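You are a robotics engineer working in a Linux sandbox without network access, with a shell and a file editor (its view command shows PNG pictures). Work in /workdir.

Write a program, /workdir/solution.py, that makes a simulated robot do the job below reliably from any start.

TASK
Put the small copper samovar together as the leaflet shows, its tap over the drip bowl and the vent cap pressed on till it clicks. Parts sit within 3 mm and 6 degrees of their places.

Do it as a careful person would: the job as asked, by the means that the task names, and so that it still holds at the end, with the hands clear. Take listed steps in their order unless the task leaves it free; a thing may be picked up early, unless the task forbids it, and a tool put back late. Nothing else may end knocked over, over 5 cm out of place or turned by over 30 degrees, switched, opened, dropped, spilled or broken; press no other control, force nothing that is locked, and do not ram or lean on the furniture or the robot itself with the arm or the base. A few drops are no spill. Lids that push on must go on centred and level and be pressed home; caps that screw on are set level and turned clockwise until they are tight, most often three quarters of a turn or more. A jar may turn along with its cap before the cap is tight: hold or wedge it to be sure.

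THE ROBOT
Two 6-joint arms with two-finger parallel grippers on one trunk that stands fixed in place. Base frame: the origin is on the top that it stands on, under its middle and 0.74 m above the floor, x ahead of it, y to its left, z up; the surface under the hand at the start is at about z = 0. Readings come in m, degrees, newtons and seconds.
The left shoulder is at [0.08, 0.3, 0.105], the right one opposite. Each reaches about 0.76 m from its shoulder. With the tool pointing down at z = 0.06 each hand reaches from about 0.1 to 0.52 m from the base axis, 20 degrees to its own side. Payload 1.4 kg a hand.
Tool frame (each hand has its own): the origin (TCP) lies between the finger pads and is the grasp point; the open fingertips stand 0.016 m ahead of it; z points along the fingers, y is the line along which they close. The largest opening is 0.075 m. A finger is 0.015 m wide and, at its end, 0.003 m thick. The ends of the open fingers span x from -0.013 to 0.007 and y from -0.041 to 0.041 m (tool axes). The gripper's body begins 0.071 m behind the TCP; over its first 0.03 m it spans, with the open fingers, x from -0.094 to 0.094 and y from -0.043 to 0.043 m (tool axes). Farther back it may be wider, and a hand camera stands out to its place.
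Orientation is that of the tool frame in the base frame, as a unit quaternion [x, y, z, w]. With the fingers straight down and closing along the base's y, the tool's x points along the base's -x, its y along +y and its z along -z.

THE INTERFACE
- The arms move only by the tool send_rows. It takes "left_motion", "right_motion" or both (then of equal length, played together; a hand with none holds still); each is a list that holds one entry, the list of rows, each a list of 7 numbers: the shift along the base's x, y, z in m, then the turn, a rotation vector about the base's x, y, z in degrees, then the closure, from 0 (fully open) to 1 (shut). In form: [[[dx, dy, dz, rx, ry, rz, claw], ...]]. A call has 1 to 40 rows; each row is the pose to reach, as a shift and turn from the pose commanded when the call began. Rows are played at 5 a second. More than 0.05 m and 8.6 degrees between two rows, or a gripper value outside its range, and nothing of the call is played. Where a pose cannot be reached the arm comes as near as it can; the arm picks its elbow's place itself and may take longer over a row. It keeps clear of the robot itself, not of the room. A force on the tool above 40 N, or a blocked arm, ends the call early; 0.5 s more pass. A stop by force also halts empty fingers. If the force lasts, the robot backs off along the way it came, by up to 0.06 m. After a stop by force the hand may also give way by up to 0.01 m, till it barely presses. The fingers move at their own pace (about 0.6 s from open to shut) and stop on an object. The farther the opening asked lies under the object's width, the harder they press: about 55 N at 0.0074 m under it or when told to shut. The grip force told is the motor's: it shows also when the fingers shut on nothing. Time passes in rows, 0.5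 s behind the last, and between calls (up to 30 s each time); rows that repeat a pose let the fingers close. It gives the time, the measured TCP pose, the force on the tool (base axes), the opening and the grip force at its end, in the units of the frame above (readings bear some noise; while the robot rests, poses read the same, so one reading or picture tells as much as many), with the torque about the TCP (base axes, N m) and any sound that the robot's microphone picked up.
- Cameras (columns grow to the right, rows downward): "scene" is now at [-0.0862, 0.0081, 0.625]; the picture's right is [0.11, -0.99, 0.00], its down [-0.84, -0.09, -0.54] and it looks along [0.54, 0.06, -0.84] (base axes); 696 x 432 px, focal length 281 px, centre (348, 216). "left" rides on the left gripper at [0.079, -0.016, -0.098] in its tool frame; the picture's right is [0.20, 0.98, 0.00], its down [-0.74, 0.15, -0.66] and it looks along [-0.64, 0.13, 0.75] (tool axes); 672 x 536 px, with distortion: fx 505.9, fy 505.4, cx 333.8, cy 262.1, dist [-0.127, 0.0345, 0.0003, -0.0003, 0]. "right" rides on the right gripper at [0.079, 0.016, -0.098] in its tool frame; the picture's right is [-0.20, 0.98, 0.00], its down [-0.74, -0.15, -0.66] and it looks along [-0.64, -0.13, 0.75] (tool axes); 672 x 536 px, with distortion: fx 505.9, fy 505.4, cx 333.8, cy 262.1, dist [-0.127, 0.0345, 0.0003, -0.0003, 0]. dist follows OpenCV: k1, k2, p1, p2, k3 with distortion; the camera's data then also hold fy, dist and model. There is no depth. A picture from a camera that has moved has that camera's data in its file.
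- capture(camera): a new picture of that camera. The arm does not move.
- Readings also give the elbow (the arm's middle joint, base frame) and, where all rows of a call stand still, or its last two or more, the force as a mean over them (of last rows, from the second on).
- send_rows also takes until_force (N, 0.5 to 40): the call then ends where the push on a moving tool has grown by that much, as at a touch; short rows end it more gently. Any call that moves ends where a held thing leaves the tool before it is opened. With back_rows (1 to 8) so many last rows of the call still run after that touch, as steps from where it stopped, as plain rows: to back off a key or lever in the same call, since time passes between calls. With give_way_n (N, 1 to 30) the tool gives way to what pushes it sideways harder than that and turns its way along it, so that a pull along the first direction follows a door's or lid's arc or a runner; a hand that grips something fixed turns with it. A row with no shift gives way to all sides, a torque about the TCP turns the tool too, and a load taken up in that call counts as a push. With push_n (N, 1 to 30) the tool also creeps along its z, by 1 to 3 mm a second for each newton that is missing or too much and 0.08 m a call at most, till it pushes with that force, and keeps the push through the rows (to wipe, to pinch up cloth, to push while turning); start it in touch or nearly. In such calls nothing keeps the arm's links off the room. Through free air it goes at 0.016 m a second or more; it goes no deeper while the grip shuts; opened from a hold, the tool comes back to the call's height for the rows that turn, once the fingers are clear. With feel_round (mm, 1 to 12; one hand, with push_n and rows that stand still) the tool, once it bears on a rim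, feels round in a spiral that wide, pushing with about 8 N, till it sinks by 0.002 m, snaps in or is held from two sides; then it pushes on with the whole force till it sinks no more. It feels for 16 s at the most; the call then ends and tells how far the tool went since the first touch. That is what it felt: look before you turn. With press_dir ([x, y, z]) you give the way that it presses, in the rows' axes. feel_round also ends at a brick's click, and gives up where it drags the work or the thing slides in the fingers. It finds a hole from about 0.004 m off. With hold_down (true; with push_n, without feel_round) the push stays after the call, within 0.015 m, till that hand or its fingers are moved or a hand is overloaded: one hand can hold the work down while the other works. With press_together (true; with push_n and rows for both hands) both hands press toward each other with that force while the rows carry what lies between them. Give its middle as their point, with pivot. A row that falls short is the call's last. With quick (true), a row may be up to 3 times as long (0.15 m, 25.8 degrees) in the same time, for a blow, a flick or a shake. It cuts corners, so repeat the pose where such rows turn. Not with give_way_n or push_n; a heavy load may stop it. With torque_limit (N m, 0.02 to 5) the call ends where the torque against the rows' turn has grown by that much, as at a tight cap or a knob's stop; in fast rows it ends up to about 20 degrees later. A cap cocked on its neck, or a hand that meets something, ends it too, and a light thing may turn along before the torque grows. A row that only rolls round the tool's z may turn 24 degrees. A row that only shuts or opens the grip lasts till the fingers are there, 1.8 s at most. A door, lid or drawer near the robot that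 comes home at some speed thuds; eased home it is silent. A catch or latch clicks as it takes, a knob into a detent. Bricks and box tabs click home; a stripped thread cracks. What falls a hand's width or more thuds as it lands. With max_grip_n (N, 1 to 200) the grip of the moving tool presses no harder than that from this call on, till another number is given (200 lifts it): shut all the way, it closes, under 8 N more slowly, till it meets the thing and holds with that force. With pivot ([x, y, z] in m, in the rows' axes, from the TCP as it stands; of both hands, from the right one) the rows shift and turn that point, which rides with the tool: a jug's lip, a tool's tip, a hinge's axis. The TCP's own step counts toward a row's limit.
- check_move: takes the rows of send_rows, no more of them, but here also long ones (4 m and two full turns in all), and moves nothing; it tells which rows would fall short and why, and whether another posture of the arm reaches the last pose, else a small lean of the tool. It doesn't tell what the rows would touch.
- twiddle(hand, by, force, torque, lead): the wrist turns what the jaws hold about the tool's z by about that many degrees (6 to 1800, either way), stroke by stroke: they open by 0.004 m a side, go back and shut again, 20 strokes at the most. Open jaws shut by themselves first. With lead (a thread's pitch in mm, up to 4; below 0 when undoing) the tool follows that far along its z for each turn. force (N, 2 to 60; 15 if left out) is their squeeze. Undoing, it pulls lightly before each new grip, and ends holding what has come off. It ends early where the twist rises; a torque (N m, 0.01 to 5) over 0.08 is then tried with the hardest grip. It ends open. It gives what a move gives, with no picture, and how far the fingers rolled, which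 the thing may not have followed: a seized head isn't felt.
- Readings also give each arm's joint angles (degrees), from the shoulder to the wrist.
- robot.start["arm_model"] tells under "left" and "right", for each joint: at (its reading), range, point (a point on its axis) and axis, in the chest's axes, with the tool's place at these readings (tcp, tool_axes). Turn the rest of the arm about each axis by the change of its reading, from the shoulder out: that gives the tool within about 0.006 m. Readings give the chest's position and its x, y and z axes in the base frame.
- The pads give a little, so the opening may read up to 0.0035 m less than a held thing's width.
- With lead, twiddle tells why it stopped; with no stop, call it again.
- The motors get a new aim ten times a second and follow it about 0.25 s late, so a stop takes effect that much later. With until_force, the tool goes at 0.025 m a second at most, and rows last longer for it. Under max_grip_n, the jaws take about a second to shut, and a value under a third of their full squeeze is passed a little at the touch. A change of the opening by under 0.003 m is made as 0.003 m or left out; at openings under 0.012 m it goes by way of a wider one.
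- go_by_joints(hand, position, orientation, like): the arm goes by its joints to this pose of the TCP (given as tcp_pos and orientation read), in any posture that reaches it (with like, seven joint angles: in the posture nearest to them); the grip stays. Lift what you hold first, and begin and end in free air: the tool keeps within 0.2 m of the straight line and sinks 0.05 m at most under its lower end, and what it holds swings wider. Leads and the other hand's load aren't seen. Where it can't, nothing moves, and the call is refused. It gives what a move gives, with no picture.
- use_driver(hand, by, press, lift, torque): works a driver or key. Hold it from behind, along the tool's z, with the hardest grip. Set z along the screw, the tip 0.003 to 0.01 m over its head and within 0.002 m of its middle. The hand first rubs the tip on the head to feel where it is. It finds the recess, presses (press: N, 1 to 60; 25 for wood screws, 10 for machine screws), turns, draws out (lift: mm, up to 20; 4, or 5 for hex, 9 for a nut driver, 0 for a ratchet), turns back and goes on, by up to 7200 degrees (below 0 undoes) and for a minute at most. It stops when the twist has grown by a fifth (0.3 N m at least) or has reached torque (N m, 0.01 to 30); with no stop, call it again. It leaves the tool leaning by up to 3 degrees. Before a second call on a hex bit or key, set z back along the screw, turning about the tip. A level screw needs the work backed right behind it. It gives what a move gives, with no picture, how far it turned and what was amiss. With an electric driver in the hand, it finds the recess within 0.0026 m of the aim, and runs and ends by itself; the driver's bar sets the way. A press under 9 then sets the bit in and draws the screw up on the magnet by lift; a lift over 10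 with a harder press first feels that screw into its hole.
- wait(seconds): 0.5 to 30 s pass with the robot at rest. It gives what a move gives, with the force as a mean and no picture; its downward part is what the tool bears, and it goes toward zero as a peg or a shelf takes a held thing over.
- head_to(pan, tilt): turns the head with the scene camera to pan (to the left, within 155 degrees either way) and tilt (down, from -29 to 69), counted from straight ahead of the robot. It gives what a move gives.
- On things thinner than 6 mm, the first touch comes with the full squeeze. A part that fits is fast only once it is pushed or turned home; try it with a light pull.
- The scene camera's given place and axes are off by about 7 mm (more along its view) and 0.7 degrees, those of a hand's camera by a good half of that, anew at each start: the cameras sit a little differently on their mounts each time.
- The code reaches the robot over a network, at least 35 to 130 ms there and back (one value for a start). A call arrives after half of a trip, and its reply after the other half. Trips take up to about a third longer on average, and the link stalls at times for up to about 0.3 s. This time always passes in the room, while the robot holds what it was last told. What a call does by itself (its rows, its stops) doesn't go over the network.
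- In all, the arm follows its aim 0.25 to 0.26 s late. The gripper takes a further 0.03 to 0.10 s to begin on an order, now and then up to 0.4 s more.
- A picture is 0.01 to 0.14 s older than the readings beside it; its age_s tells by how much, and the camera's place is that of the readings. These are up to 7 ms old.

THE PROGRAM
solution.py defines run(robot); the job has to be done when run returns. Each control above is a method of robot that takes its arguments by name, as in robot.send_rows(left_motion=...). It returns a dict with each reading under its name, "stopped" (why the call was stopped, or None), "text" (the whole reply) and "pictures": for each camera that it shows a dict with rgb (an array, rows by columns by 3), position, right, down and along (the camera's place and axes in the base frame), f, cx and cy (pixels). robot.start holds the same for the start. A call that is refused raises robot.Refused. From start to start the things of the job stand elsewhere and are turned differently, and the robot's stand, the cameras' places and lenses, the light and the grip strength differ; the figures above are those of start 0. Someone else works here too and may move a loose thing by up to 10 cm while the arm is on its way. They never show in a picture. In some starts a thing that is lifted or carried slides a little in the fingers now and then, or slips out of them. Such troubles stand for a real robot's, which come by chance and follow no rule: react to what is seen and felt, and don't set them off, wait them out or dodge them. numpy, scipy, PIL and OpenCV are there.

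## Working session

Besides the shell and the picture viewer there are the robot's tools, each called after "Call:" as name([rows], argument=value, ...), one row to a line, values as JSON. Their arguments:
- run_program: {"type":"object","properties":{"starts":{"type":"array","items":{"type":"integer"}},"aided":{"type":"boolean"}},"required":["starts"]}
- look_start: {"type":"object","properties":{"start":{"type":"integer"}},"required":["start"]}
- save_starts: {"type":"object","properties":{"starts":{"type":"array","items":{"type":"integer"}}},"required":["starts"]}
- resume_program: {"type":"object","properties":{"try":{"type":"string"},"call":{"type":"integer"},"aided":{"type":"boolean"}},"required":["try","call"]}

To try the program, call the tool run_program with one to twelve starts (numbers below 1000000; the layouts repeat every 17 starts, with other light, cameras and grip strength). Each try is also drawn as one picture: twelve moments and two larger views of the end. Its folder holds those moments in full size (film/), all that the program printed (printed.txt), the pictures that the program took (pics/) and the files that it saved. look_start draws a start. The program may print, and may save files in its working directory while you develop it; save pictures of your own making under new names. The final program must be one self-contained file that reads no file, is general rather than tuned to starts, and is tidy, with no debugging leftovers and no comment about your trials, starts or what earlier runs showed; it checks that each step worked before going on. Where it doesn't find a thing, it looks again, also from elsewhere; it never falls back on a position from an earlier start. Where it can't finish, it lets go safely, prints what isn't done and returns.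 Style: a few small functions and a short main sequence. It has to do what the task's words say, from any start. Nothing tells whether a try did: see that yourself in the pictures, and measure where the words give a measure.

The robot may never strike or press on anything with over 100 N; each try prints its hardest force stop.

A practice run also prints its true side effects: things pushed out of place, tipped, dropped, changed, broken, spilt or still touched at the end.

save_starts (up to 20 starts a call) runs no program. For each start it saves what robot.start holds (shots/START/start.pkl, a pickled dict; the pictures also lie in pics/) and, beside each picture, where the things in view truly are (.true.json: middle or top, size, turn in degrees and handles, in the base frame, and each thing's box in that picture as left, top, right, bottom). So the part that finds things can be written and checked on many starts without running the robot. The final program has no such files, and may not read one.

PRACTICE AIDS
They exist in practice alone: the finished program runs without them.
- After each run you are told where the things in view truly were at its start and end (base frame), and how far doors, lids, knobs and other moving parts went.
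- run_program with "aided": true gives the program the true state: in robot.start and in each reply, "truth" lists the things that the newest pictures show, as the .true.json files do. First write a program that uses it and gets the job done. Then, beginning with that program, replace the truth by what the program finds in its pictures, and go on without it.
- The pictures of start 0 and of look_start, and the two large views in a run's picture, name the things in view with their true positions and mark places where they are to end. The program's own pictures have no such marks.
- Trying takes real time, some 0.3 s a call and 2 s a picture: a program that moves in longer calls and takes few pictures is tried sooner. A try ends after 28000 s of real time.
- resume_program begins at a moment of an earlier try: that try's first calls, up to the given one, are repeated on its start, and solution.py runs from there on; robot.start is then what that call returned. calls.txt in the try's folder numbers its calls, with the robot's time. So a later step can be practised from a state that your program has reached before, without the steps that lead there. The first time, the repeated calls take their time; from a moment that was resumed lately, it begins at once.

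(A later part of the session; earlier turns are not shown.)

```bash
cd /workdir && cat src/1_geometry.py src/2_parts.py
```

```text
"""Puts the small copper samovar together, in the order of its leaflet.

Every part has a small solid model whose outline is fitted to the pictures. One Kalman filter holds where the parts
are and how far each arm and hand camera lies from its readings. A planner picks the hand, the grip and the way.
Lengths are in m (models in mm), angles in radians, and poses are 4 x 4 matrices in the base frame.
"""
from collections import namedtuple
from contextlib import suppress
from functools import cache
from itertools import chain, product

import cv2
import numpy as np
from numpy.linalg import inv, norm
from scipy.linalg import block_diag
from scipy.sparse.csgraph import dijkstra
from scipy.spatial import ConvexHull, cKDTree
from scipy.spatial.transform import Rotation

MM, DEG = 1e-3, np.pi / 180
X, Y, Z = range(3)


class Trouble(Exception):
    """A step did not work out."""


# ---------------------------------------------------------------- poses

def unit(v):
    return v / np.maximum(norm(v, axis=-1, keepdims=True), 1e-12)


def pose(p=(0, 0, 0), R=np.eye(3)):
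    T = np.zeros(np.broadcast_shapes(np.shape(p)[:-1], np.shape(R)[:-2]) + (4, 4))
    T[..., :3, :3], T[..., :3, 3], T[..., 3, 3] = R, p, 1
    return T


def shift(x=0., y=0., z=0.):
    return pose(np.stack(np.broadcast_arrays(x, y, z), -1))


def turn(axis, angle):
    T = shift(np.zeros(np.shape(angle)))
    i, j = (axis + 1) % 3, (axis + 2) % 3
    T[..., i, i] = T[..., j, j] = np.cos(angle)
    T[..., j, i], T[..., i, j] = np.sin(angle), -np.sin(angle)
    return T


def apply(T, points):
    return points @ T[..., :3, :3].swapaxes(-1, -2) + T[..., None, :3, 3]


def nudge(step):
    """The pose for a shift and a rotation vector; twist undoes it."""
    return pose(step[..., :3], Rotation.from_rotvec(step[..., 3:]).as_matrix())


def twist(T):
    return np.concatenate([T[..., :3, 3], Rotation.from_matrix(T[..., :3, :3]).as_rotvec()], -1)


def adjoint(T):
    """Carries small twists out of the frame T."""
    R = T[:3, :3]
    return np.block([[R, np.cross(T[:3, 3], R.T).T], [0 * R, R]])


def spread(mm, degrees):
    """The covariance of a pose, from its standard deviations."""
    return np.diag(np.r_[np.ones(3) * mm * MM, np.ones(3) * degrees * DEG] ** 2)


def yaw_of(T):
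    return np.arctan2(T[1, 0] - T[0, 1], T[0, 0] + T[1, 1])


def tilt_of(T):
    return np.arccos(np.clip(T[..., 2, 2], -1, 1))


def upright(T):
    return pose(T[:3, 3]) @ turn(Z, yaw_of(T))


# ---------------------------------------------------------------- solids

def ring(radius, step):
    a = np.linspace(0, 2 * np.pi, max(8, int(2 * np.pi * radius / step)), endpoint=False)
    return np.c_[np.cos(a), np.sin(a), 0 * a]


def between(a, b, step):
    n = max(1, round(norm(b - a) / step))
    return a + np.outer((np.arange(n) + .5) / n, b - a)


class Lathe:
    """A turned solid. Its profile (r, z) runs counterclockwise; a third number says whether that ring shows."""

    def __init__(self, profile, at=(0, 0, 0), axis=(0, 0, 1)):
        self.rz = np.array([p[:2] for p in profile]) * MM
        z = unit(np.array(axis, float))
        x = unit(np.cross([0, 1, 0] if abs(z[1]) < .9 else [0, 0, 1], z))
        self.T = pose(np.array(at) * MM, np.c_[x, np.cross(z, x), z])
        self.back = inv(self.T)
        self.run = np.diff(self.rz, axis=0)
        self.normal = unit(self.run[:, ::-1] * [1, -1])
        bend = (self.normal[1:] * self.normal[:-1]).sum(1)
        self.shows = [p[2] if len(p) > 2 else b < .82 for p, b in zip(profile[1:], bend)]

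    def cloud(self, step):
        rings = np.vstack([self.rz] + [between(a, b, step) for a, b in zip(self.rz, self.rz[1:])])
        return apply(self.T, np.vstack([ring(r, step) * r + [0, 0, z] for r, z in rings]))

    def edges(self, eye, step):
        """Points and directions of the lines that face the eye."""
        e = apply(self.back, eye)[0]
        points, ways = [], []
        for i, (r, z) in enumerate(self.rz[1:-1]):
            u = ring(r, step)
            a, b = (nr * (u @ e - r) + nz * (e[2] - z) > 0 for nr, nz in self.normal[i:i + 2])
            u = u[a | b if self.shows[i] else a ^ b]
            points.append(u * r + [0, 0, z])
            ways.append(u[:, [1, 0, 2]] * [-1, 1, 0])
        for (r, z), (dr, dz), (nr, nz) in zip(self.rz, self.run, self.normal):
            cos = (nr * r + nz * (z - e[2])) / max(nr * norm(e[:2]), 1e-9)
            if nr > .05 and abs(cos) < .97 and np.hypot(dr, dz) > step / 2:
                for a in np.arctan2(e[1], e[0]) + np.arccos(cos) * np.array([1, -1]):
                    u = np.array([np.cos(a), np.sin(a), 0])
                    start, way = r * u + [0, 0, z], dr * u + [0, 0, dz]
                    points.append(between(start, start + way, step))
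                    ways.append(unit(way) + 0 * points[-1])
        return apply(self.T, np.vstack(points)), np.vstack(ways) @ self.T[:3, :3].T

    def hit(self, eye, points):
        """How far along each ray from the eye to a point the solid is first met (1 is at the point)."""
        e = apply(self.back, eye)[0]
        v = (apply(self.back, points) - e)[:, None]
        (nr, nz), (r0, z0) = self.normal.T, self.rz[:-1].T
        k0, k1 = nr * r0 - nz * (e[2] - z0), -nz * v[..., 2]
        a = nr ** 2 * (v[..., :2] ** 2).sum(-1) - k1 ** 2
        b = nr ** 2 * (v[..., :2] @ e[:2]) - k0 * k1
        root = np.sqrt(np.maximum(b * b - a * (nr ** 2 * (e[:2] @ e[:2]) - k0 ** 2), 0))
        t = np.array([-b + root, -b - root]) / np.where(abs(a) < 1e-14, 1e-14, a)
        met = e + t[..., None] * v
        dr, dz = np.hypot(met[..., 0], met[..., 1]) - r0, met[..., 2] - z0
        along = (dr * self.run[:, 0] + dz * self.run[:, 1]) / (self.run ** 2).sum(1)
        real = (t > 0) & (along >= 0) & (along <= 1) & (abs(nr * dr + nz * dz) < 1e-6)
        return np.where(real, t, np.inf).min((0, 2))


class Block:
    """The convex hull of some corners; one that isn't drawn only hides what lies behind it."""

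    def __init__(self, corners, drawn=True):
        hull = ConvexHull(np.array(corners) * MM)
        self.corners, self.faces, self.planes = hull.points, hull.simplices, hull.equations
        self.lines = [(np.delete(face, k), i, j) for i, face in enumerate(self.faces)
                      for k, j in enumerate(hull.neighbors[i])
                      if drawn and i < j and self.planes[i, :3] @ self.planes[j, :3] < .9995]

    def cloud(self, step):
        faces = self.corners[self.faces]
        return np.vstack([self.corners] + [between(a, p, step) for a, b, c in faces for p in between(b, c, step)])

    def edges(self, eye, step):
        front = self.planes @ np.r_[eye, 1] > 0
        points, ways = [np.zeros((0, 3))], [np.zeros((0, 3))]
        for (a, b), i, j in self.lines:
            if front[i] ^ front[j] or front[i] and self.planes[i, :3] @ self.planes[j, :3] < .5:
                points.append(between(self.corners[a], self.corners[b], step))
                ways.append(unit(self.corners[b] - self.corners[a]) + 0 * points[-1])
        return np.vstack(points), np.vstack(ways)

    def hit(self, eye, points):
        rate = (points - eye) @ self.planes[:, :3].T
        t = -(self.planes @ np.r_[eye, 1]) / np.where(abs(rate) < 1e-12, 1e-12, rate)
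        enter, leave = np.where(rate < 0, t, -np.inf).max(1), np.where(rate >= 0, t, np.inf).min(1)
        return np.where((enter < leave) & (enter > 0), enter, np.inf)


def box(xs, ys, zs, drawn=False):
    return Block([(x, y, z) for x in xs for y in ys for z in zs], drawn)


def tube(radius, *path):
    lengths = norm(np.diff(path, axis=0), axis=1)
    return [Lathe([(0, 0), (radius, 0, 0), (radius, n, 0), (0, n)], a, np.subtract(b, a))
            for a, b, n in zip(path, path[1:], lengths)]


def hidden(solids, eye, points):
    limit = 1 - .7 * MM / norm(points - eye, axis=1)
    return np.any([solid.hit(eye, points) < limit for solid in solids], 0)


def cloud(solids, step):
    """Points on the surface, about one in each cube of that size."""
    points = np.vstack([solid.cloud(step) for solid in solids])
    return points[np.unique(np.round(points / step), axis=0, return_index=True)[1]]


# ---------------------------------------------------------------- the samovar's parts

TRAY_FLOOR, WIDEST, TAKE, LET_GO = 6 * MM, 75 * MM, 13 * MM, 10 * MM
HEADINGS = np.arange(24) * 15 * DEG
TURNS = turn(Z, HEADINGS)


class Part:
    """A part's frame stands at the middle of its underside; on the finished samovar all x axes point to the back.

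    Its mark is a patch of colour: a tint, a radius and a height. It sits at seat on its parent and first meets it
    entry above that; from there it may still have to snap down. It is taken across width (for each of the HEADINGS,
    0 where it can't be), with the fingertips at one of the heights in tips. It is the same after each 1 / folds of a
    turn, and if it can lie on its side, its axis is then lying high. Its weight (N) is given if it makes an arm sag.
    """

    def __init__(self, name, solids, mark, parent=None, seat=(0, 0, 0), entry=0, width=0, tips=(0,),
                 folds=len(HEADINGS), lying=0, snap=0, weight=0):
        self.name, self.solids, self.parent, self.folds, self.weight = name, solids, parent, folds, weight
        self.mark, self.under = (mark[0], mark[1] * MM, mark[2] * MM), [parent, *parent.under] if parent else []
        self.seat, self.entry, self.snap, self.lying = np.array(seat) * MM, entry * MM, snap * MM, lying * MM
        self.widths = np.resize(width, len(HEADINGS)) * MM
        self.gaps = self.widths + TAKE
        self.cloud, self.sparse = cloud(solids, 2.5 * MM), cloud(solids, 12 * MM)
        self.middle = np.array([0, 0, self.cloud[:, 2].max() / 2])
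        self.radius = norm(self.cloud[:, :2], axis=1).max()
        self.turns = TURNS[::len(HEADINGS) // folds]
        pitches = np.arange(-80, 131, 10) if lying else np.arange(-40, 71, 10)
        pitch, tip = (grid.ravel() for grid in np.meshgrid(pitches * DEG, np.array(tips) * MM))
        beyond = 4 * MM * abs(np.sin(pitch)) ** (4 if lying else 1)
        height = tip + 6 * MM * abs(np.sin(pitch)) + np.where(pitch < np.pi / 2, beyond, 4 * MM) * np.cos(pitch)
        grips = shift(z=height) @ turn(Y, np.pi - pitch)
        self.grips = TURNS @ grips[:, None] @ shift(z=beyond - 14 * MM)[:, None]
        self.awkward = np.minimum(((pitch - 15 * DEG) / (35 * DEG)) ** 2, 4) + (tip > tip[0])
        self.failed, self.doubt = np.zeros((2, *self.grips.shape[:2])), np.zeros((6, 6))
        self.T, self.base, self.decoys = None, None, []
        self.sure = self.missed = self.flat = self.fast = self.fell = False
        self.leans = np.r_[[shift()], self.tipped(13, 4)]
        self.rests = np.r_[self.leans, TURNS[1:12 * (folds == 2)]]
        self.sides = TURNS[:24 * (lying > 0)] @ shift(z=self.lying) @ turn(Y, np.pi / 2) @ pose(-self.middle)
        self.tumbles = np.vstack([*map(self.tipped, (30, 50, 70, 90, 115, 140, 180), (3, 2, 2, 1, 2, 2, 24))])

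    def tipped(self, degrees, step):
        """Tilts about its middle toward each step-th of the HEADINGS."""
        return pose(self.middle) @ TURNS[::step] @ turn(Y, degrees * DEG) @ inv(TURNS[::step]) @ pose(-self.middle)

    def where(self):
        """Its pose T counts from its base: the arm that holds it, the parent that it sits on, or nothing."""
        return self.base.where() @ self.T if self.base else self.T

    def bounds(self):
        return apply(self.where(), self.middle)[0], self.radius

    @property
    def known(self):
        return self.T is not None and (not self.fast or self.parent.known)

    @property
    def held(self):
        return self.base not in (None, self.parent)

    @property
    def seated(self):
        return self.base is self.parent

    @property
    def done(self):
        return self.seated and not self.snap

    def home(self):
        """Where it belongs: on its parent as that now stands, and turned halfway from that to how that should stand."""
        if not self.parent:
            return upright(self.T)
        should = self.parent.home()
        stands = self.parent.where() if self.parent.seated else should
        askew = yaw_of(inv(should) @ stands) * (self.parent.folds == 1)
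        return pose(apply(stands, self.seat)[0], should[:3, :3]) @ turn(Z, askew / 2)

    def stray(self, mm, degrees, rise=.3, tilt=.2):
        """A covariance for its pose; a turn that can't be seen is left out."""
        return spread(np.r_[mm, mm, rise], np.r_[tilt, tilt, degrees if self.folds < len(HEADINGS) else 0])


def foot_solids():
    return [Lathe([(0, 0), (62, 0), (62, 3.3), (49.2, 3.3), (48, 8.1, 1), (34.2, 14.9, 0), (31.2, 21.8, 0),
                   (31.2, 41.1, 0), (33, 43.4), (25.8, 43.4, 1), (24.3, 41.6, 1), (24.3, 22), (0, 22)]),
            Lathe([(0, 0), (34, 0), (34, 3.3), (20.3, 3.3), (20.3, 9.1), (19.8, 9.1), (17.6, 7.5), (17.6, 3.3),
                   (0, 3.3)], (-108, 0, 0)),
            box((-50, -85), (-26, 26), (0, 4.8))]


def tank_solids():
    solids = [Lathe([(0, 0), (24.2, 0), (24.2, 5), (44.2, 19.3, 0), (53.4, 35.9, 0), (56.1, 53, 0), (56.1, 79.2),
                     (58.6, 79.2), (58.6, 89.5), (54.9, 89.5), (54.9, 50), (40, 25), (19.8, 25), (19.8, 125.5, 0),
                     (16.7, 127.6, 1), (16.7, 60), (0, 60)]),
              Lathe([(0, 25.3), (9.8, 25.3), (9.8, 45.1), (6.2, 45.1, 1), (5, 43.7, 1), (5, 32), (0, 32)], (-84, 0, 0)),
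              *tube(3.9, (-50, 0, 36.1), (-78, 0, 36.1)),
              *tube(3.7, (-90, 0, 33.3), (-101.6, 0, 30.9), (-107.2, 0, 27.9), (-107.2, 0, 16.2))]
    for y in (1, -1):
        solids.append(Lathe([(0, -19), (5.5, -19), (5.5, 19), (0, 19)], (0, 78.9 * y, 76.7), (1, 0, 0)))
        for x in (17, -17):
            solids += tube(2.2, (x, 53 * y, 55.1), (x, 74.6 * y, 59.7), (x, 78.9 * y, 73))
    return solids


def key_solids():
    corners = np.arange(7) * 2 * np.pi / 7
    return [Lathe([(0, 0), (3.6, 0), (4.5, 1.8), (4.5, 14), (8.9, 14), (8.9, 16.9), (3, 19.9), (0, 19.9)]),
            Block([(x, 14.6 * np.sin(a), 30.8 + 12.6 * np.cos(a)) for x in (-2.8, 2.8) for a in corners])]


def lid_solids():
    knob = [(0, 8), (2.4, 8), (6.7, 15.8, 0), (7, 22.1), (2.8, 26.3), (0, 26.3)]
    return [Lathe([(20.5, 23.4), (20.5, 0), (54, 0), (54, 5.4), (60, 5.4), (60, 8.4), (26, 10.4), (26, 23.4),
                   (20.5, 23.4), (20.5, 0)]),
            Lathe(knob, (0, 47, 0)), Lathe(knob, (0, -47, 0)),
            Lathe([(0, 8), (4, 8), (4, 16.7), (0, 16.7)], (43, 0, 0))]


def teapot_solids():
    return [Lathe([(0, 0), (22, 0), (22, 7.7), (30.6, 15.3, 0), (36.7, 23, 1), (36.6, 31.4, 1), (34, 39.3, 0),
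                   (23, 45.3), (23, 51.2, 1), (23, 54.6, 1), (23, 55.4, 0), (19.6, 55.4), (18.5, 54, 0), (18.5, 43.6),
                   (30, 30), (0, 12)]),
            *tube(4.4, (0, 33, 22.3), (0, 49.7, 29.6), (0, 54.3, 45.3), (0, 62, 51.3)),
            *tube(3.9, (0, -28, 41), (0, -51.5, 45.3), (0, -58.9, 40.3), (0, -60.2, 29.5), (0, -55.1, 21.5),
                  (0, -33, 17.4))]


def samovar():
    """The parts in the leaflet's order."""
    foot = Part('foot', foot_solids(), ('warm', 62, 15), folds=1)
    grate = Part('grate', [Lathe([(0, 0), (23, 0), (23, 3.8), (6, 3.8), (6, 20.8), (5, 22), (0, 22)])],
                 ('dark', 23, 4), foot, (0, 0, 22), entry=22, width=12, tips=(8, 13))
    bowl = Part('drip bowl', [Lathe([(0, 0), (15.8, 0), (15.8, 6.8), (27, 13.4), (27, 25.3), (24.4, 25.3), (24.4, 12.6),
                                     (0, 10)])],
                ('brass', 27, 20), foot, (-108, 0, 4.8), entry=5, width=54, tips=(10, 15))
    tank = Part('tank', tank_solids(), ('warm', 62, 70), foot, (0, 0, 34), entry=10, width=39.6, tips=(94, 106),
                folds=1, weight=4)
    key = Part('tap key', key_solids(), ('brass', 13, 24), tank, (-84, 0, 32), entry=14,
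               width=[28, 0, 0, 0, 0, 0, 5.6, 0, 0, 0, 0, 0], tips=(21, 28), folds=2, lying=6)
    lid = Part('lid', lid_solids(), ('warm', 60, 9), tank, (0, 0, 84), entry=44, width=52, tips=(12,), folds=1)
    cap = Part('vent cap', [Lathe([(0, 9), (4.3, 9, 0), (4.3, 1.5, 1), (5.6, 0, 0), (7.6, 0), (7.6, 13.8), (3, 18),
                                   (0, 18)])],
               ('brass', 8, 11), lid, (43, 0, 12), entry=5, width=15.2, tips=(4, 7), lying=7.6, snap=2.4)
    crown = Part('crown', [Lathe([(16.2, 28), (16.2, 20), (21.4, 20), (21.4, 0), (25.8, 0), (25.8, 20, 0), (29.8, 26),
                                  (29.8, 35.9), (24.8, 35.9), (23, 33.8), (23, 28), (16.2, 28), (16.2, 20)])],
                 ('brass', 32, 24), tank, (0, 0, 108), entry=20, width=59.6, tips=(20, 25))
    teapot = Part('teapot', teapot_solids(), ('pale', 37, 35), crown, (0, 0, 28), entry=8, width=46, tips=(46.5,),
                  folds=1)
    infuser = Part('infuser', [Lathe([(0, 0), (17.1, 0), (17.8, .6), (17.8, 29.4), (23, 29.4), (23, 38.4), (16, 38.4),
                                      (14.8, 36.2), (14.8, 2.7), (0, 2.7)])],
                   ('pale', 23, 33), teapot, (0, 0, 26), entry=30, width=46, tips=(30.5,))
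    top = Part('teapot lid', [Lathe([(0, 0), (13.5, 0), (13.5, 5.6), (23, 5.6), (23, 7.6), (5.8, 13), (6.8, 22.5),
                                     (3.9, 25.5), (0, 25.5)])],
               ('blue', 7, 19), infuser, (0, 0, 33), entry=6, width=13.6, tips=(13,))
    return [foot, grate, bowl, tank, key, lid, cap, crown, teapot, infuser, top]


def furniture():
    """The tray's rim, the wooden block on it, and the ledge with the leaflet, from the tray's middle."""
    rim = [box((x - 4, x + 4), (-310, 310), (0, 15)) for x in (-161, 161)]
    rim += [box((-165, 165), (y - 4, y + 4), (0, 15)) for y in (-306, 306)]
    leaflet = Block([(x, y, z) for x, z in ((225, 60), (245, 60), (420, 325)) for y in (-260, 260)])
    return np.vstack([cloud(rim + [box((-129, -91), (-144, -107), (0, 21))], 3 * MM),
                      cloud([box((208, 260), (-600, 600), (0, 60)), leaflet], 12 * MM)])
```

```bash
cd /workdir && cat src/3_vision.py src/4_survey.py src/4_z_arm.py
```

```text
# ---------------------------------------------------------------- fitting models to pictures

# The share of an outline that meets edges, the log odds for that, the pose, what the edges tell of it, the turn taken.
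Fit = namedtuple('Fit', 'score merit T told turn')


class View:
    """A picture with its lens and its edges."""
    COUNT, SHARP, WORTH = 60, .7, 2

    def __init__(self, picture):
        self.rgb = np.asarray(picture['rgb'], np.float32)
        self.size = np.array(self.rgb.shape[1::-1])
        self.f = np.array([picture['f'], picture.get('fy', picture['f'])])
        self.centre = np.array([picture['cx'], picture['cy']])
        self.dist = np.array(picture.get('dist', np.zeros(5)), float)
        axes = np.c_[picture['right'], picture['down'], picture['along']]
        self.T = pose(picture['position'], Rotation.from_matrix(axes).as_matrix())
        smooth = cv2.GaussianBlur(16 * np.sqrt(self.rgb + 10), (0, 0), .8)
        self.gx, self.gy = cv2.Sobel(smooth, -1, 1, 0, scale=.125), cv2.Sobel(smooth, -1, 0, 1, scale=.125)
        self.bearings = np.array([self.evidence(a) for a in np.arange(8) * np.pi / 8])

    def evidence(self, angle):
        """A half-size map of the edges that face this way, less what clutter alone would give."""
        c, s = np.float32([np.cos(angle), np.sin(angle)])
        across, along = norm(c * self.gx + s * self.gy, axis=-1), norm(c * self.gy - s * self.gx, axis=-1)
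        edges = cv2.pyrDown(cv2.dilate(self.sureness(across, along), np.ones((3, 3))))
        return edges - .6 * cv2.blur(edges, (15, 15))

    @staticmethod
    def sureness(across, along):
        clean = np.maximum(across - 2 * along, 0) ** 2
        return clean / (clean + 9)

    def project(self, points):
        x, y = (points[:, :2] / np.maximum(points[:, 2:], .01)).T
        k1, k2, p1, p2, k3 = self.dist
        r2 = np.minimum(x * x + y * y, 1.5)
        g = 1 + r2 * (k1 + r2 * (k2 + r2 * k3)) + 2 * (p1 * y + p2 * x)
        return np.c_[x * g + p2 * r2, y * g + p1 * r2] * self.f + self.centre

    def shows(self, points):
        px = self.project(points)
        return ((px > 3) & (px < self.size - 4)).all(1) & (points[:, 2] > .02)

    def outline(self, solids, T, screens=(), gap=4):
        """The visible lines of solids at T (camera frame), as points and directions about gap pixels apart."""
        eye = inv(T)[:3, 3]
        points, ways = (np.vstack(x) for x in zip(*(s.edges(eye, gap * norm(eye) / self.f[0]) for s in solids)))
        keep = self.shows(apply(T, points))
        for others, at in [(solids, T), *screens]:
            back = inv(at)
            keep[keep] = ~hidden(others, back[:3, 3], apply(back @ T, points[keep]))
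        return points[keep], ways[keep]

    def share(self, solids, T, screens):
        """How much of the outline the screens leave in view."""
        return len(self.outline(solids, T, screens)[0]) / max(len(self.outline(solids, T)[0]), 1)

    def trace(self, T, points, ways):
        """The pixels of outline points, and the normals there."""
        px = self.project(apply(T, points))
        tangent = unit(self.project(apply(T, points + 1e-4 * ways)) - px)
        return px, tangent[:, ::-1] * [1, -1]

    def rates(self, T, points, normals):
        """How many pixels the points move along their normals for a twist of the solid."""
        seen = apply(T, points)
        g = normals * self.f / seen[:, 2:]
        g = np.c_[g, -(g * seen[:, :2]).sum(1) / seen[:, 2]] @ T[:3, :3]
        return np.c_[g, np.cross(points, g)]

    def snap(self, px, normals, sigma):
        """The way along each normal to the likeliest edge, and a weight for it."""
        steps = np.arange(-int(2.5 * sigma + 2), int(2.5 * sigma + 2) + 1)
        at = np.float32(px[:, None] + steps[:, None] * normals[:, None])
        gx, gy = (cv2.remap(g, at[..., 0], at[..., 1], cv2.INTER_LINEAR) for g in (self.gx, self.gy))
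        nx, ny = normals.T[..., None, None]
        across, along = norm(gx * nx + gy * ny, axis=-1), norm(gy * nx - gx * ny, axis=-1)
        a, b, c = across[:, :-2], across[:, 1:-1], across[:, 2:]
        way = steps[1:-1] + np.clip(.5 * (a - c) / np.minimum(a - 2 * b + c, -1e-6), -1, 1)
        weight = ((b >= a) & (b > c)) * self.sureness(b, along[:, 1:-1]) * np.exp(-.5 * (way / sigma) ** 2)
        best = np.arange(len(px)), weight.argmax(1)
        return way[best], weight[best]

    def slide(self, px, normals, reach):
        """How well an outline meets the edges for each shift within reach pixels, and those shifts."""
        r = int(reach / 2) + 1
        maps = np.pad(self.bearings, ((0, 0), (r, r), (r, r)))
        facing = np.round(np.arctan2(normals[:, 1], normals[:, 0]) * 8 / np.pi).astype(int) % 8
        total = sum(maps[k, v:v + 2 * r + 1, u:u + 2 * r + 1] for (u, v), k in zip(np.int32(px / 2 + .5), facing))
        return total / (len(px) + 10), 2 * np.stack(np.meshgrid(*[np.arange(-r, r + 1)] * 2), -1)

    def refine(self, solids, T, guess, stiffness, screens):
        """Pulls the outline onto the edges, against a spring toward the guess. Near points count as one."""
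        for i, sigma in enumerate((3, 3, 2, 2, 1.3, 1.3, 1, 1)):
            if i % 3 == 0:
                points, ways = self.outline(solids, T, screens)
            if len(points) < 15:
                return Fit(0., -np.inf, T, 0 * stiffness, None)
            px, normals = self.trace(T, points, ways)
            way, weight = self.snap(px, normals, sigma)
            J, count = self.rates(T, points, normals), 1 / (1 / len(points) + 1 / self.COUNT)
            pull = J.T * weight * count / len(points) / (self.SHARP * sigma) ** 2
            T = T @ nudge(np.linalg.solve(pull @ J + stiffness, pull @ way - stiffness @ twist(inv(guess) @ T)))
        score, miss = weight.sum() / (len(weight) + 5), twist(inv(guess) @ T)
        return Fit(score, self.WORTH * count * (score - .3) - miss @ stiffness @ miss / 2, T, pull @ J, None)

    def hunches(self, solids, middle, guess, cov, screens):
        """Rough poses at which the outline meets edges, each with a score."""
        seen = apply(guess, middle)[0]
        ray, far = unit(seen) @ guess[:3, :3], norm(seen)
        J = np.r_[self.rates(guess, np.array([middle, middle]), np.eye(2)), [np.r_[ray, np.cross(middle, ray)]]]
        S = J @ cov @ J.T
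        gain, layers = cov @ J.T @ inv(S), int(50 * S[2, 2] ** .5 / far + .5)
        rarity = inv(S + np.diag([2, 2, (.02 * far) ** 2]))
        for depth in np.arange(-layers, layers + 1) * .04 * far:
            T = guess @ nudge(gain @ [0, 0, depth])
            points, ways = self.outline(solids, T, screens, 6)
            if len(points) >= 10:
                score, moves = self.slide(*self.trace(T, points, ways), 3.5 * max(S[0, 0], S[1, 1]) ** .5 + 2)
                moves = np.dstack([moves, np.full(score.shape, depth)])
                score = score - .004 * (moves @ rarity * moves).sum(-1)
                peaks = score >= cv2.dilate(score, np.ones((5, 5)))
                for k in np.argsort(-score[peaks])[:3]:
                    yield score[peaks][k], guess @ nudge(gain @ moves[peaks][k])

    def facing(self, solids, T, screens, angles=np.arange(0, 360, 2) * DEG, alike=21 * DEG):
        """The turn about its axis at which the smaller solids on a body meet edges best, and its lead on all unlike."""
        turns, scores = turn(Z, angles), []
        for other in T @ turns:
            points, ways = self.outline(solids[1:], other, [*screens, (solids[:1], T)], 3)
            scores.append((self.snap(*self.trace(other, points, ways), 2)[1] - .35).sum() if len(points) else 0)
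        best = np.argmax(scores)
        rivals = np.cos(angles - angles[best]) < np.cos(alike)
        return turns[best], scores[best] - np.max(scores, where=rivals, initial=0)

    def locate(self, solids, middle, guess, cov, screens=(), turns=np.eye(4)[None], tries=4):
        """The best fit near the guess, or near the guess after one of the turns; with the turn that it took."""
        found = []
        for other in turns:
            back = adjoint(inv(other))
            start, doubt = guess @ other, back @ cov @ back.T
            found += [(score, T, start, inv(doubt), other)
                      for score, T in self.hunches(solids, middle, start, doubt, screens)]
        found = [(1, guess, guess, inv(cov), np.eye(4))] + sorted(found, key=lambda f: -f[0])[:tries]
        return max([self.refine(solids, *f[1:4], screens)._replace(turn=f[4]) for f in found], key=lambda f: f.merit)


# ---------------------------------------------------------------- searching by colour

CELL = 2.5 * MM
GRID = np.stack(np.meshgrid(np.arange(-.02, .64, CELL), np.arange(-.75, .75, CELL), [0.], indexing='ij'), -1)[:, :, 0]
TRAY_SIZE, TRAY_SHADE, TABLE_REACH = np.array([.33, .62]), np.array([-.8, -.51, -.54]), .53


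def ramp(value, zero, one):
    return np.clip((value - zero) / (one - zero), 0, 1)


class Survey:
    """The tints in an eye's last picture, laid out over the table."""

    def __init__(self, eye, tray=None):
        self.view, self.back = eye.view, inv(eye.camera(eye.error))
        logs = np.log(cv2.GaussianBlur(self.view.rgb, (0, 0), .6) + 8)
        ground = self.lay_out(logs, 12 * MM)
        self.tray = self.find_tray(ground) if tray is None else tray
        local = apply(inv(self.tray), GRID)[..., :2]
        self.on_table = (local[..., 0] < .21) & (abs(local[..., 1]) < TABLE_REACH)
        shade = (abs(local) < TRAY_SIZE / 2).all(-1)[..., None] * TRAY_SHADE
        ground = (ground - shade)[self.on_table & (ground[..., 0] > 0)]
        r, g, b = np.float32(logs - np.median(ground if len(ground) else logs[0], 0)).transpose(2, 0, 1)
        bright, warm, green = (r + g + b) / 3, r - b, g - (r + b) / 2
        plain = ramp(green, .1, .05)
        self.tints = {'warm': ramp(warm, .25, .5), 'brass': ramp(warm, .15, .4) * ramp(green, .08, .14),
                      'blue': plain * ramp(warm, -.2, -.4),
                      'pale': plain * ramp(warm, -.02, -.08) * ramp(bright, -1.1, -.65),
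                      'dark': plain * ramp(abs(warm), .2, .1) * ramp(bright, -.35, -.6)}

    def lay_out(self, image, height):
        seen = apply(self.back, GRID.reshape(-1, 3) + [0, 0, height])
        px = np.where(self.view.shows(seen)[:, None], self.view.project(seen), -9).reshape(len(GRID), -1, 2)
        return cv2.remap(image, np.float32(px), None, cv2.INTER_LINEAR)

    @staticmethod
    def find_tray(ground):
        ground = ground - np.median(ground[ground[..., 0] > 0], 0)
        green = np.uint8(ground[..., 1:].min(-1) - ground[..., 0] > .13)
        green = cv2.morphologyEx(green, cv2.MORPH_OPEN, np.ones((7, 7)))
        count, labels, stats, _ = cv2.connectedComponentsWithStats(green)
        if count < 2:
            raise Trouble('the tray is nowhere to be seen')
        middle, _, angle = cv2.minAreaRect(np.int32(np.argwhere(labels == 1 + stats[1:, 4].argmax())))
        return pose(GRID[0, 0] + CELL * np.r_[middle, 0]) @ turn(Z, ((angle + 45) % 90 - 45) * DEG)

    def cover(self, points, radii, tints=None):
        """Leaves balls of those radii round the points out of the search for those tints, or for all."""
        seen, mask = apply(self.back, points), np.ones(self.view.size[::-1], np.uint8)
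        sizes = radii * self.view.f[0] * norm(seen, axis=1) / np.maximum(seen[:, 2], .05) ** 2
        for px, size in zip(self.view.project(seen)[seen[:, 2] > .05], sizes[seen[:, 2] > .05]):
            cv2.circle(mask, (round(px[0]), round(px[1])), int(size + 1), 0, -1)
        for tint in tints or self.tints:
            self.tints[tint] *= mask

    def blobs(self, part, count):
        """The best places for the part by its tint: how well each stands out, and where it is."""
        tint, radius, height = part.mark
        plan = self.lay_out(self.tints[tint], height + TRAY_FLOOR / 2)
        near, far = (cv2.GaussianBlur(plan, (0, 0), k * radius / CELL) for k in (.55, 1.1))
        score = 2 * (near - far)
        peaks = (score >= cv2.dilate(score, np.ones((int(radius / CELL) * 2 + 1,) * 2)))
        peaks &= self.on_table & (score > .2)
        return [(score[peaks][k], GRID[peaks][k]) for k in np.argsort(-score[peaks])[:count]]

    def tinted(self, part, T):
        """How much of the part's tint shows where it would be at T (camera frame)."""
        tint, radius, height = part.mark
        disc = np.vstack([ring(r, radius / 4) * r for r in radius * np.array([.25, .55, .85])])
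        px = self.view.project(apply(T, np.array([0, 0, height])) + disc @ self.back[:3, :3].T)
        return cv2.remap(self.tints[tint], np.float32(px[None]), None, cv2.INTER_LINEAR).mean()


# ---------------------------------------------------------------- the robot

LOW, HIGH = np.array([[-148, -88, 28, -88, -75, -118], [148, 118, 175, 88, 75, 118]]) * DEG
FINGER = [(12.7, -6, 5.9, .1, 2.8), (-14.3, -26.9, 6, .1, 7.5), (-49, -57.4, 7, 5.7, 21.2), (-71, -75, 8, 2, 24)]
TIP = np.array([5.9, 0, 12.7]) * MM
TRUNK = [Lathe([(0, 0), (55, 0), (55, 20), (35, 70), (0, 70)]), *tube(30, (0, 0, 0), (-150, 0, 600))]
PEDESTAL = [Lathe([(0, 0), (55, 0), (55, 150), (0, 150)]), box((-40, 40), (-105, 105), (0, 12))]


def finger_solids(gap):
    """Both fingers in the tool frame; FINGER lists cross sections as z, x from and to, y from and to."""
    return [Block([(x, side * (y + gap / MM / 2), z) for z, *span in sections for x in span[:2] for y in span[2:]])
            for side in (1, -1) for sections in (FINGER[:2], FINGER[1:])]


def hand_balls(gap, side):
    """Centres and radii of balls that fill the fingers, and with some margin the gripper and its camera."""
    balls = [(x, y, -91, 31, 0) for x in (-76, -40, -4) for y in (-42, 0, 42)]
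    balls += [(-44, 0, -125, 45, 0), (-44, 0, -166, 45, 0), (25, 0, -115, 24, 0), (55, 8 * side, -108, 24, 0),
              (82, 16 * side, -103, 27, 0)]
    for x, z, r in ((-26, -22, 7), (-38, -34, 11), (-50, -44, 11), (-63, -53, 12), (-82, -62, 17)):
        balls += [(x, way * r, z, r, way) for way in (1, -1)]
    for z in (14, 9, 3, -4, -13, -24, -38, -54):
        x0, x1, y0, y1 = (np.interp(-z, [-s[0] for s in FINGER], [s[k] for s in FINGER]) for k in range(1, 5))
        r = (y1 - y0) / 2
        balls += [(x, way * (y0 + r), z, r, way) for x in np.linspace(x0 + r, x1 - r, 4) for way in (1, -1)]
    balls = np.array(balls)
    return balls[:, :3] * MM + np.multiply.outer(gap, balls[:, 4:] * [0, .5, 0]), balls[:, 3] * MM


def rates(function, error):
    """How the pose that the function gives twists with each entry of the error."""
    return twist(inv(function(error)) @ function(error + 1e-6 * np.eye(len(error)))).T / 1e-6


class Head:
    """The scene camera, and how far it lies from its given place."""

    def __init__(self, robot):
        self.robot, self.error, self.doubt = robot, np.zeros(6), spread(np.r_[5, 5, 9], .6)

    def picture(self):
        self.view = View(self.robot.capture(camera='scene')['pictures']['scene'])

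    def camera(self, error):
        return self.view.T @ nudge(error)


class Arm:
    """An arm with its gripper and camera.

    Its error holds the joints' zero offsets and twists of the tool (a drift that changes with the posture), of the
    camera's mount and of the arm's stand.
    """
    DRIFT, STIFFNESS = spread(.5, .12), np.array([300, 300, 300, 11, 11, 11])

    def __init__(self, robot, name):
        self.robot, self.name, self.side = robot, name, -1 if name == 'left' else 1
        self.base = shift(*robot.start['arm_model'][name]['point'][0][:2])
        self.error = np.zeros(24)
        self.doubt = block_diag(np.diag(np.r_[1.2, .8, .8, 3.5, 1.5, 2] * DEG) ** 2, self.DRIFT,
                                spread(np.r_[4, 4, 5], .3), spread(np.r_[8, 4, 4], np.r_[.4, .8, .4]))
        self.sounds = ''
        self.note(robot.start)
        self.aim, self.gap, self.load, self.span, self.way_out = self.reading, WIDEST, None, 0, None
        self.mount = inv(self.reading) @ View(robot.start['pictures'][name]).T
        self.q_seen = self.q

    def note(self, reply):
        self.reply, self.opening = reply, reply[self.name + '_opening']
        self.sounds += str(reply.get('heard') or '')
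        self.reading = pose(reply[self.name + '_tcp_pos'],
                            Rotation.from_quat(reply[self.name + '_orientation']).as_matrix())
        self.q = self.solve(self.reading)

    def frames(self, q):
        """The poses of the upper arm, the forearm, the wrist and the tool."""
        upper = self.base @ turn(Z, q[..., 0]) @ shift(.02, 0, .105) @ turn(Y, q[..., 1])
        fore = upper @ shift(z=.264) @ turn(Y, q[..., 2])
        wrist = fore @ shift(-.06, 0, .245) @ turn(Y, q[..., 3])
        tool = wrist @ shift(z=.074) @ turn(X, q[..., 4]) @ turn(Z, q[..., 5]) @ shift(.044, 0, .1663)
        return upper, fore, wrist, tool

    def solve(self, T):
        """The joint angles for a tool pose; where it is too far off, the elbow comes out below its range."""
        W = inv(self.base) @ T @ shift(-.044, 0, -.1663)
        yaw = np.arctan2(W[..., 1, 3], W[..., 0, 3])
        W = turn(Z, -yaw) @ W
        lean = np.arctan2(W[..., 0, 2], W[..., 2, 2]) % (2 * np.pi)
        r, z = W[..., 0, 3] - .02 - .074 * np.sin(lean), W[..., 2, 3] - .105 - .074 * np.cos(lean)
        upper, fore = .264, np.hypot(.06, .245)
        bend = np.arccos(np.clip((r * r + z * z - upper ** 2 - fore ** 2) / (2 * upper * fore), -1, 1))
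        shoulder = np.arctan2(r, z) - np.arctan2(fore * np.sin(bend), upper + fore * np.cos(bend))
        elbow = bend + np.arctan2(.06, .245)
        return np.stack([yaw, shoulder, elbow, lean - shoulder - elbow, -np.arcsin(np.clip(W[..., 1, 2], -1, 1)),
                         np.arctan2(W[..., 1, 0], W[..., 1, 1])], -1)

    def tool(self, error=None, q=None):
        """Where the tool truly is."""
        error, q = self.error if error is None else error, self.q if q is None else q
        stand = self.base @ nudge(error[..., 18:]) @ inv(self.base)
        return stand @ self.frames(q + error[..., :6])[3] @ nudge(error[..., 6:12])

    where = tool

    def joints(self, T):
        """The joint readings at which the tool truly is at T."""
        stand = self.base @ nudge(self.error[18:]) @ inv(self.base)
        return self.solve(inv(stand) @ T @ inv(nudge(self.error[6:12]))) - self.error[:6]

    def camera(self, error):
        return self.tool(error) @ self.mount @ nudge(error[..., 12:18])

    def picture(self):
        self.view = View(self.robot.capture(camera=self.name)['pictures'][self.name])
        self.q = self.solve(pose(self.reading[:3, 3], (self.view.T @ inv(self.mount))[:3, :3]))

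    def balls(self, q, gap):
        """Centres and radii of balls round the hand and the links, and the hand's distance from the upper arm."""
        upper, fore, wrist, _ = self.frames(q + self.error[:6])
        centres, radii = hand_balls(gap, self.side)
        centres = apply(self.tool(q=q), centres)
        local = apply(inv(upper), centres)
        local[..., 2] -= np.clip(local[..., 2], 0, .264)
        links = [apply(fore, np.array([[0, 0, 0], [-.04, 0, .06], [-.06, 0, .12], [-.06, 0, .18], [-.06, 0, .245]])),
                 apply(wrist, np.array([[.04, 0, .074]])), apply(upper, np.array([[0, 0, .15], [0, 0, .21]]))]
        return (np.concatenate([centres, *links], -2), np.r_[radii, [.05] * 8],
                (norm(local, axis=-1) - radii).min(-1) - .05)

    def play(self, poses, rest=1, **options):
        """Sends the tool through poses as the readings count them."""
        claw = float(np.clip(1 - self.gap / WIDEST, 0, 1))
        poses = [*poses, *[poses[-1]] * rest]
        for first in range(0, len(poses), 20):
            part = np.array(poses[first:first + 20])
            rows = np.c_[part[:, :3, 3] - self.aim[:3, 3], twist(part @ inv(self.aim))[:, 3:] / DEG, [claw] * len(part)]
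            try:
                self.note(self.robot.send_rows(**{self.name + '_motion': [rows.tolist()]}, **options))
            except self.robot.Refused as refusal:
                raise Trouble(refusal)
            self.aim = part[-1]
            if self.reply['stopped']:
                self.aim = self.reading
                raise Trouble(self.reply['stopped'])
            if 'out of reach' in self.reply['text'] and norm((self.aim - self.reading)[:3, 3]) > .02:
                self.aim = self.reading
                raise Trouble(f'the {self.name} arm fell short')

    def swing(self, *postures):
        """Goes straight in the joints from one posture to the next."""
        if norm((self.aim - self.reading)[:3, 3]) > 9 * MM:
            self.aim = self.reading
        poses, last = [], self.solve(self.aim)
        for q in postures:
            way = self.frames(np.linspace(last, q, 50))[3]
            steps = twist(inv(way[:-1]) @ way[1:])
            rows = int(49 * max(norm(steps[:, :3], axis=1).max() / .04, norm(steps[:, 3:], axis=1).max() / .13)) + 1
            poses += [*self.frames(np.linspace(last, q, rows + 1)[1:])[3], way[-1]]
            last = q
        self.play(poses, rest=2)

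    def steer(self, T, step=.02, **options):
        """Takes the tool straight to where it truly is at T, allowing for how far it now lags its aim."""
        want = self.frames(self.joints(T))[3]
        way = np.r_[want[:3, 3] - self.reading[:3, 3], twist(want @ inv(self.frames(self.q)[3]))[3:]]
        rows = int(max(norm(way[:3]) / step, norm(way[3:]) / .1)) + 1
        moves = nudge(np.linspace(0 * way, way, rows + 1)[1:])
        self.play(pose(self.aim[:3, 3] + moves[:, :3, 3], moves[:, :3, :3] @ self.aim[:3, :3]), **options)

    def move(self, way, **options):
        self.steer(pose(way) @ self.tool(), **options)

    def bear_on(self, force, point=(0, 0, 0), way=(0, 0, 0)):
        """Shifts the aim that way, and on by as much as the soft joints need for this much more force at the point."""
        J = self.reading[:3, :3] @ rates(lambda q: self.frames(q)[3] @ pose(point), self.q)[:3]
        self.play([pose(way) @ self.frames(self.solve(self.aim) + force @ J / self.STIFFNESS)[3]])

    def withdraw(self):
        """Leaves a tight place in a straight line."""
        T, self.way_out = self.way_out, None
        if T is not None:
            self.steer(T, step=.015)

    def holds(self):
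        return abs(self.opening + 1.5 * MM - self.span) < 3.5 * MM

    def grip(self, gap, **options):
        self.gap = gap
        self.play([self.aim], rest=2, **options)
```

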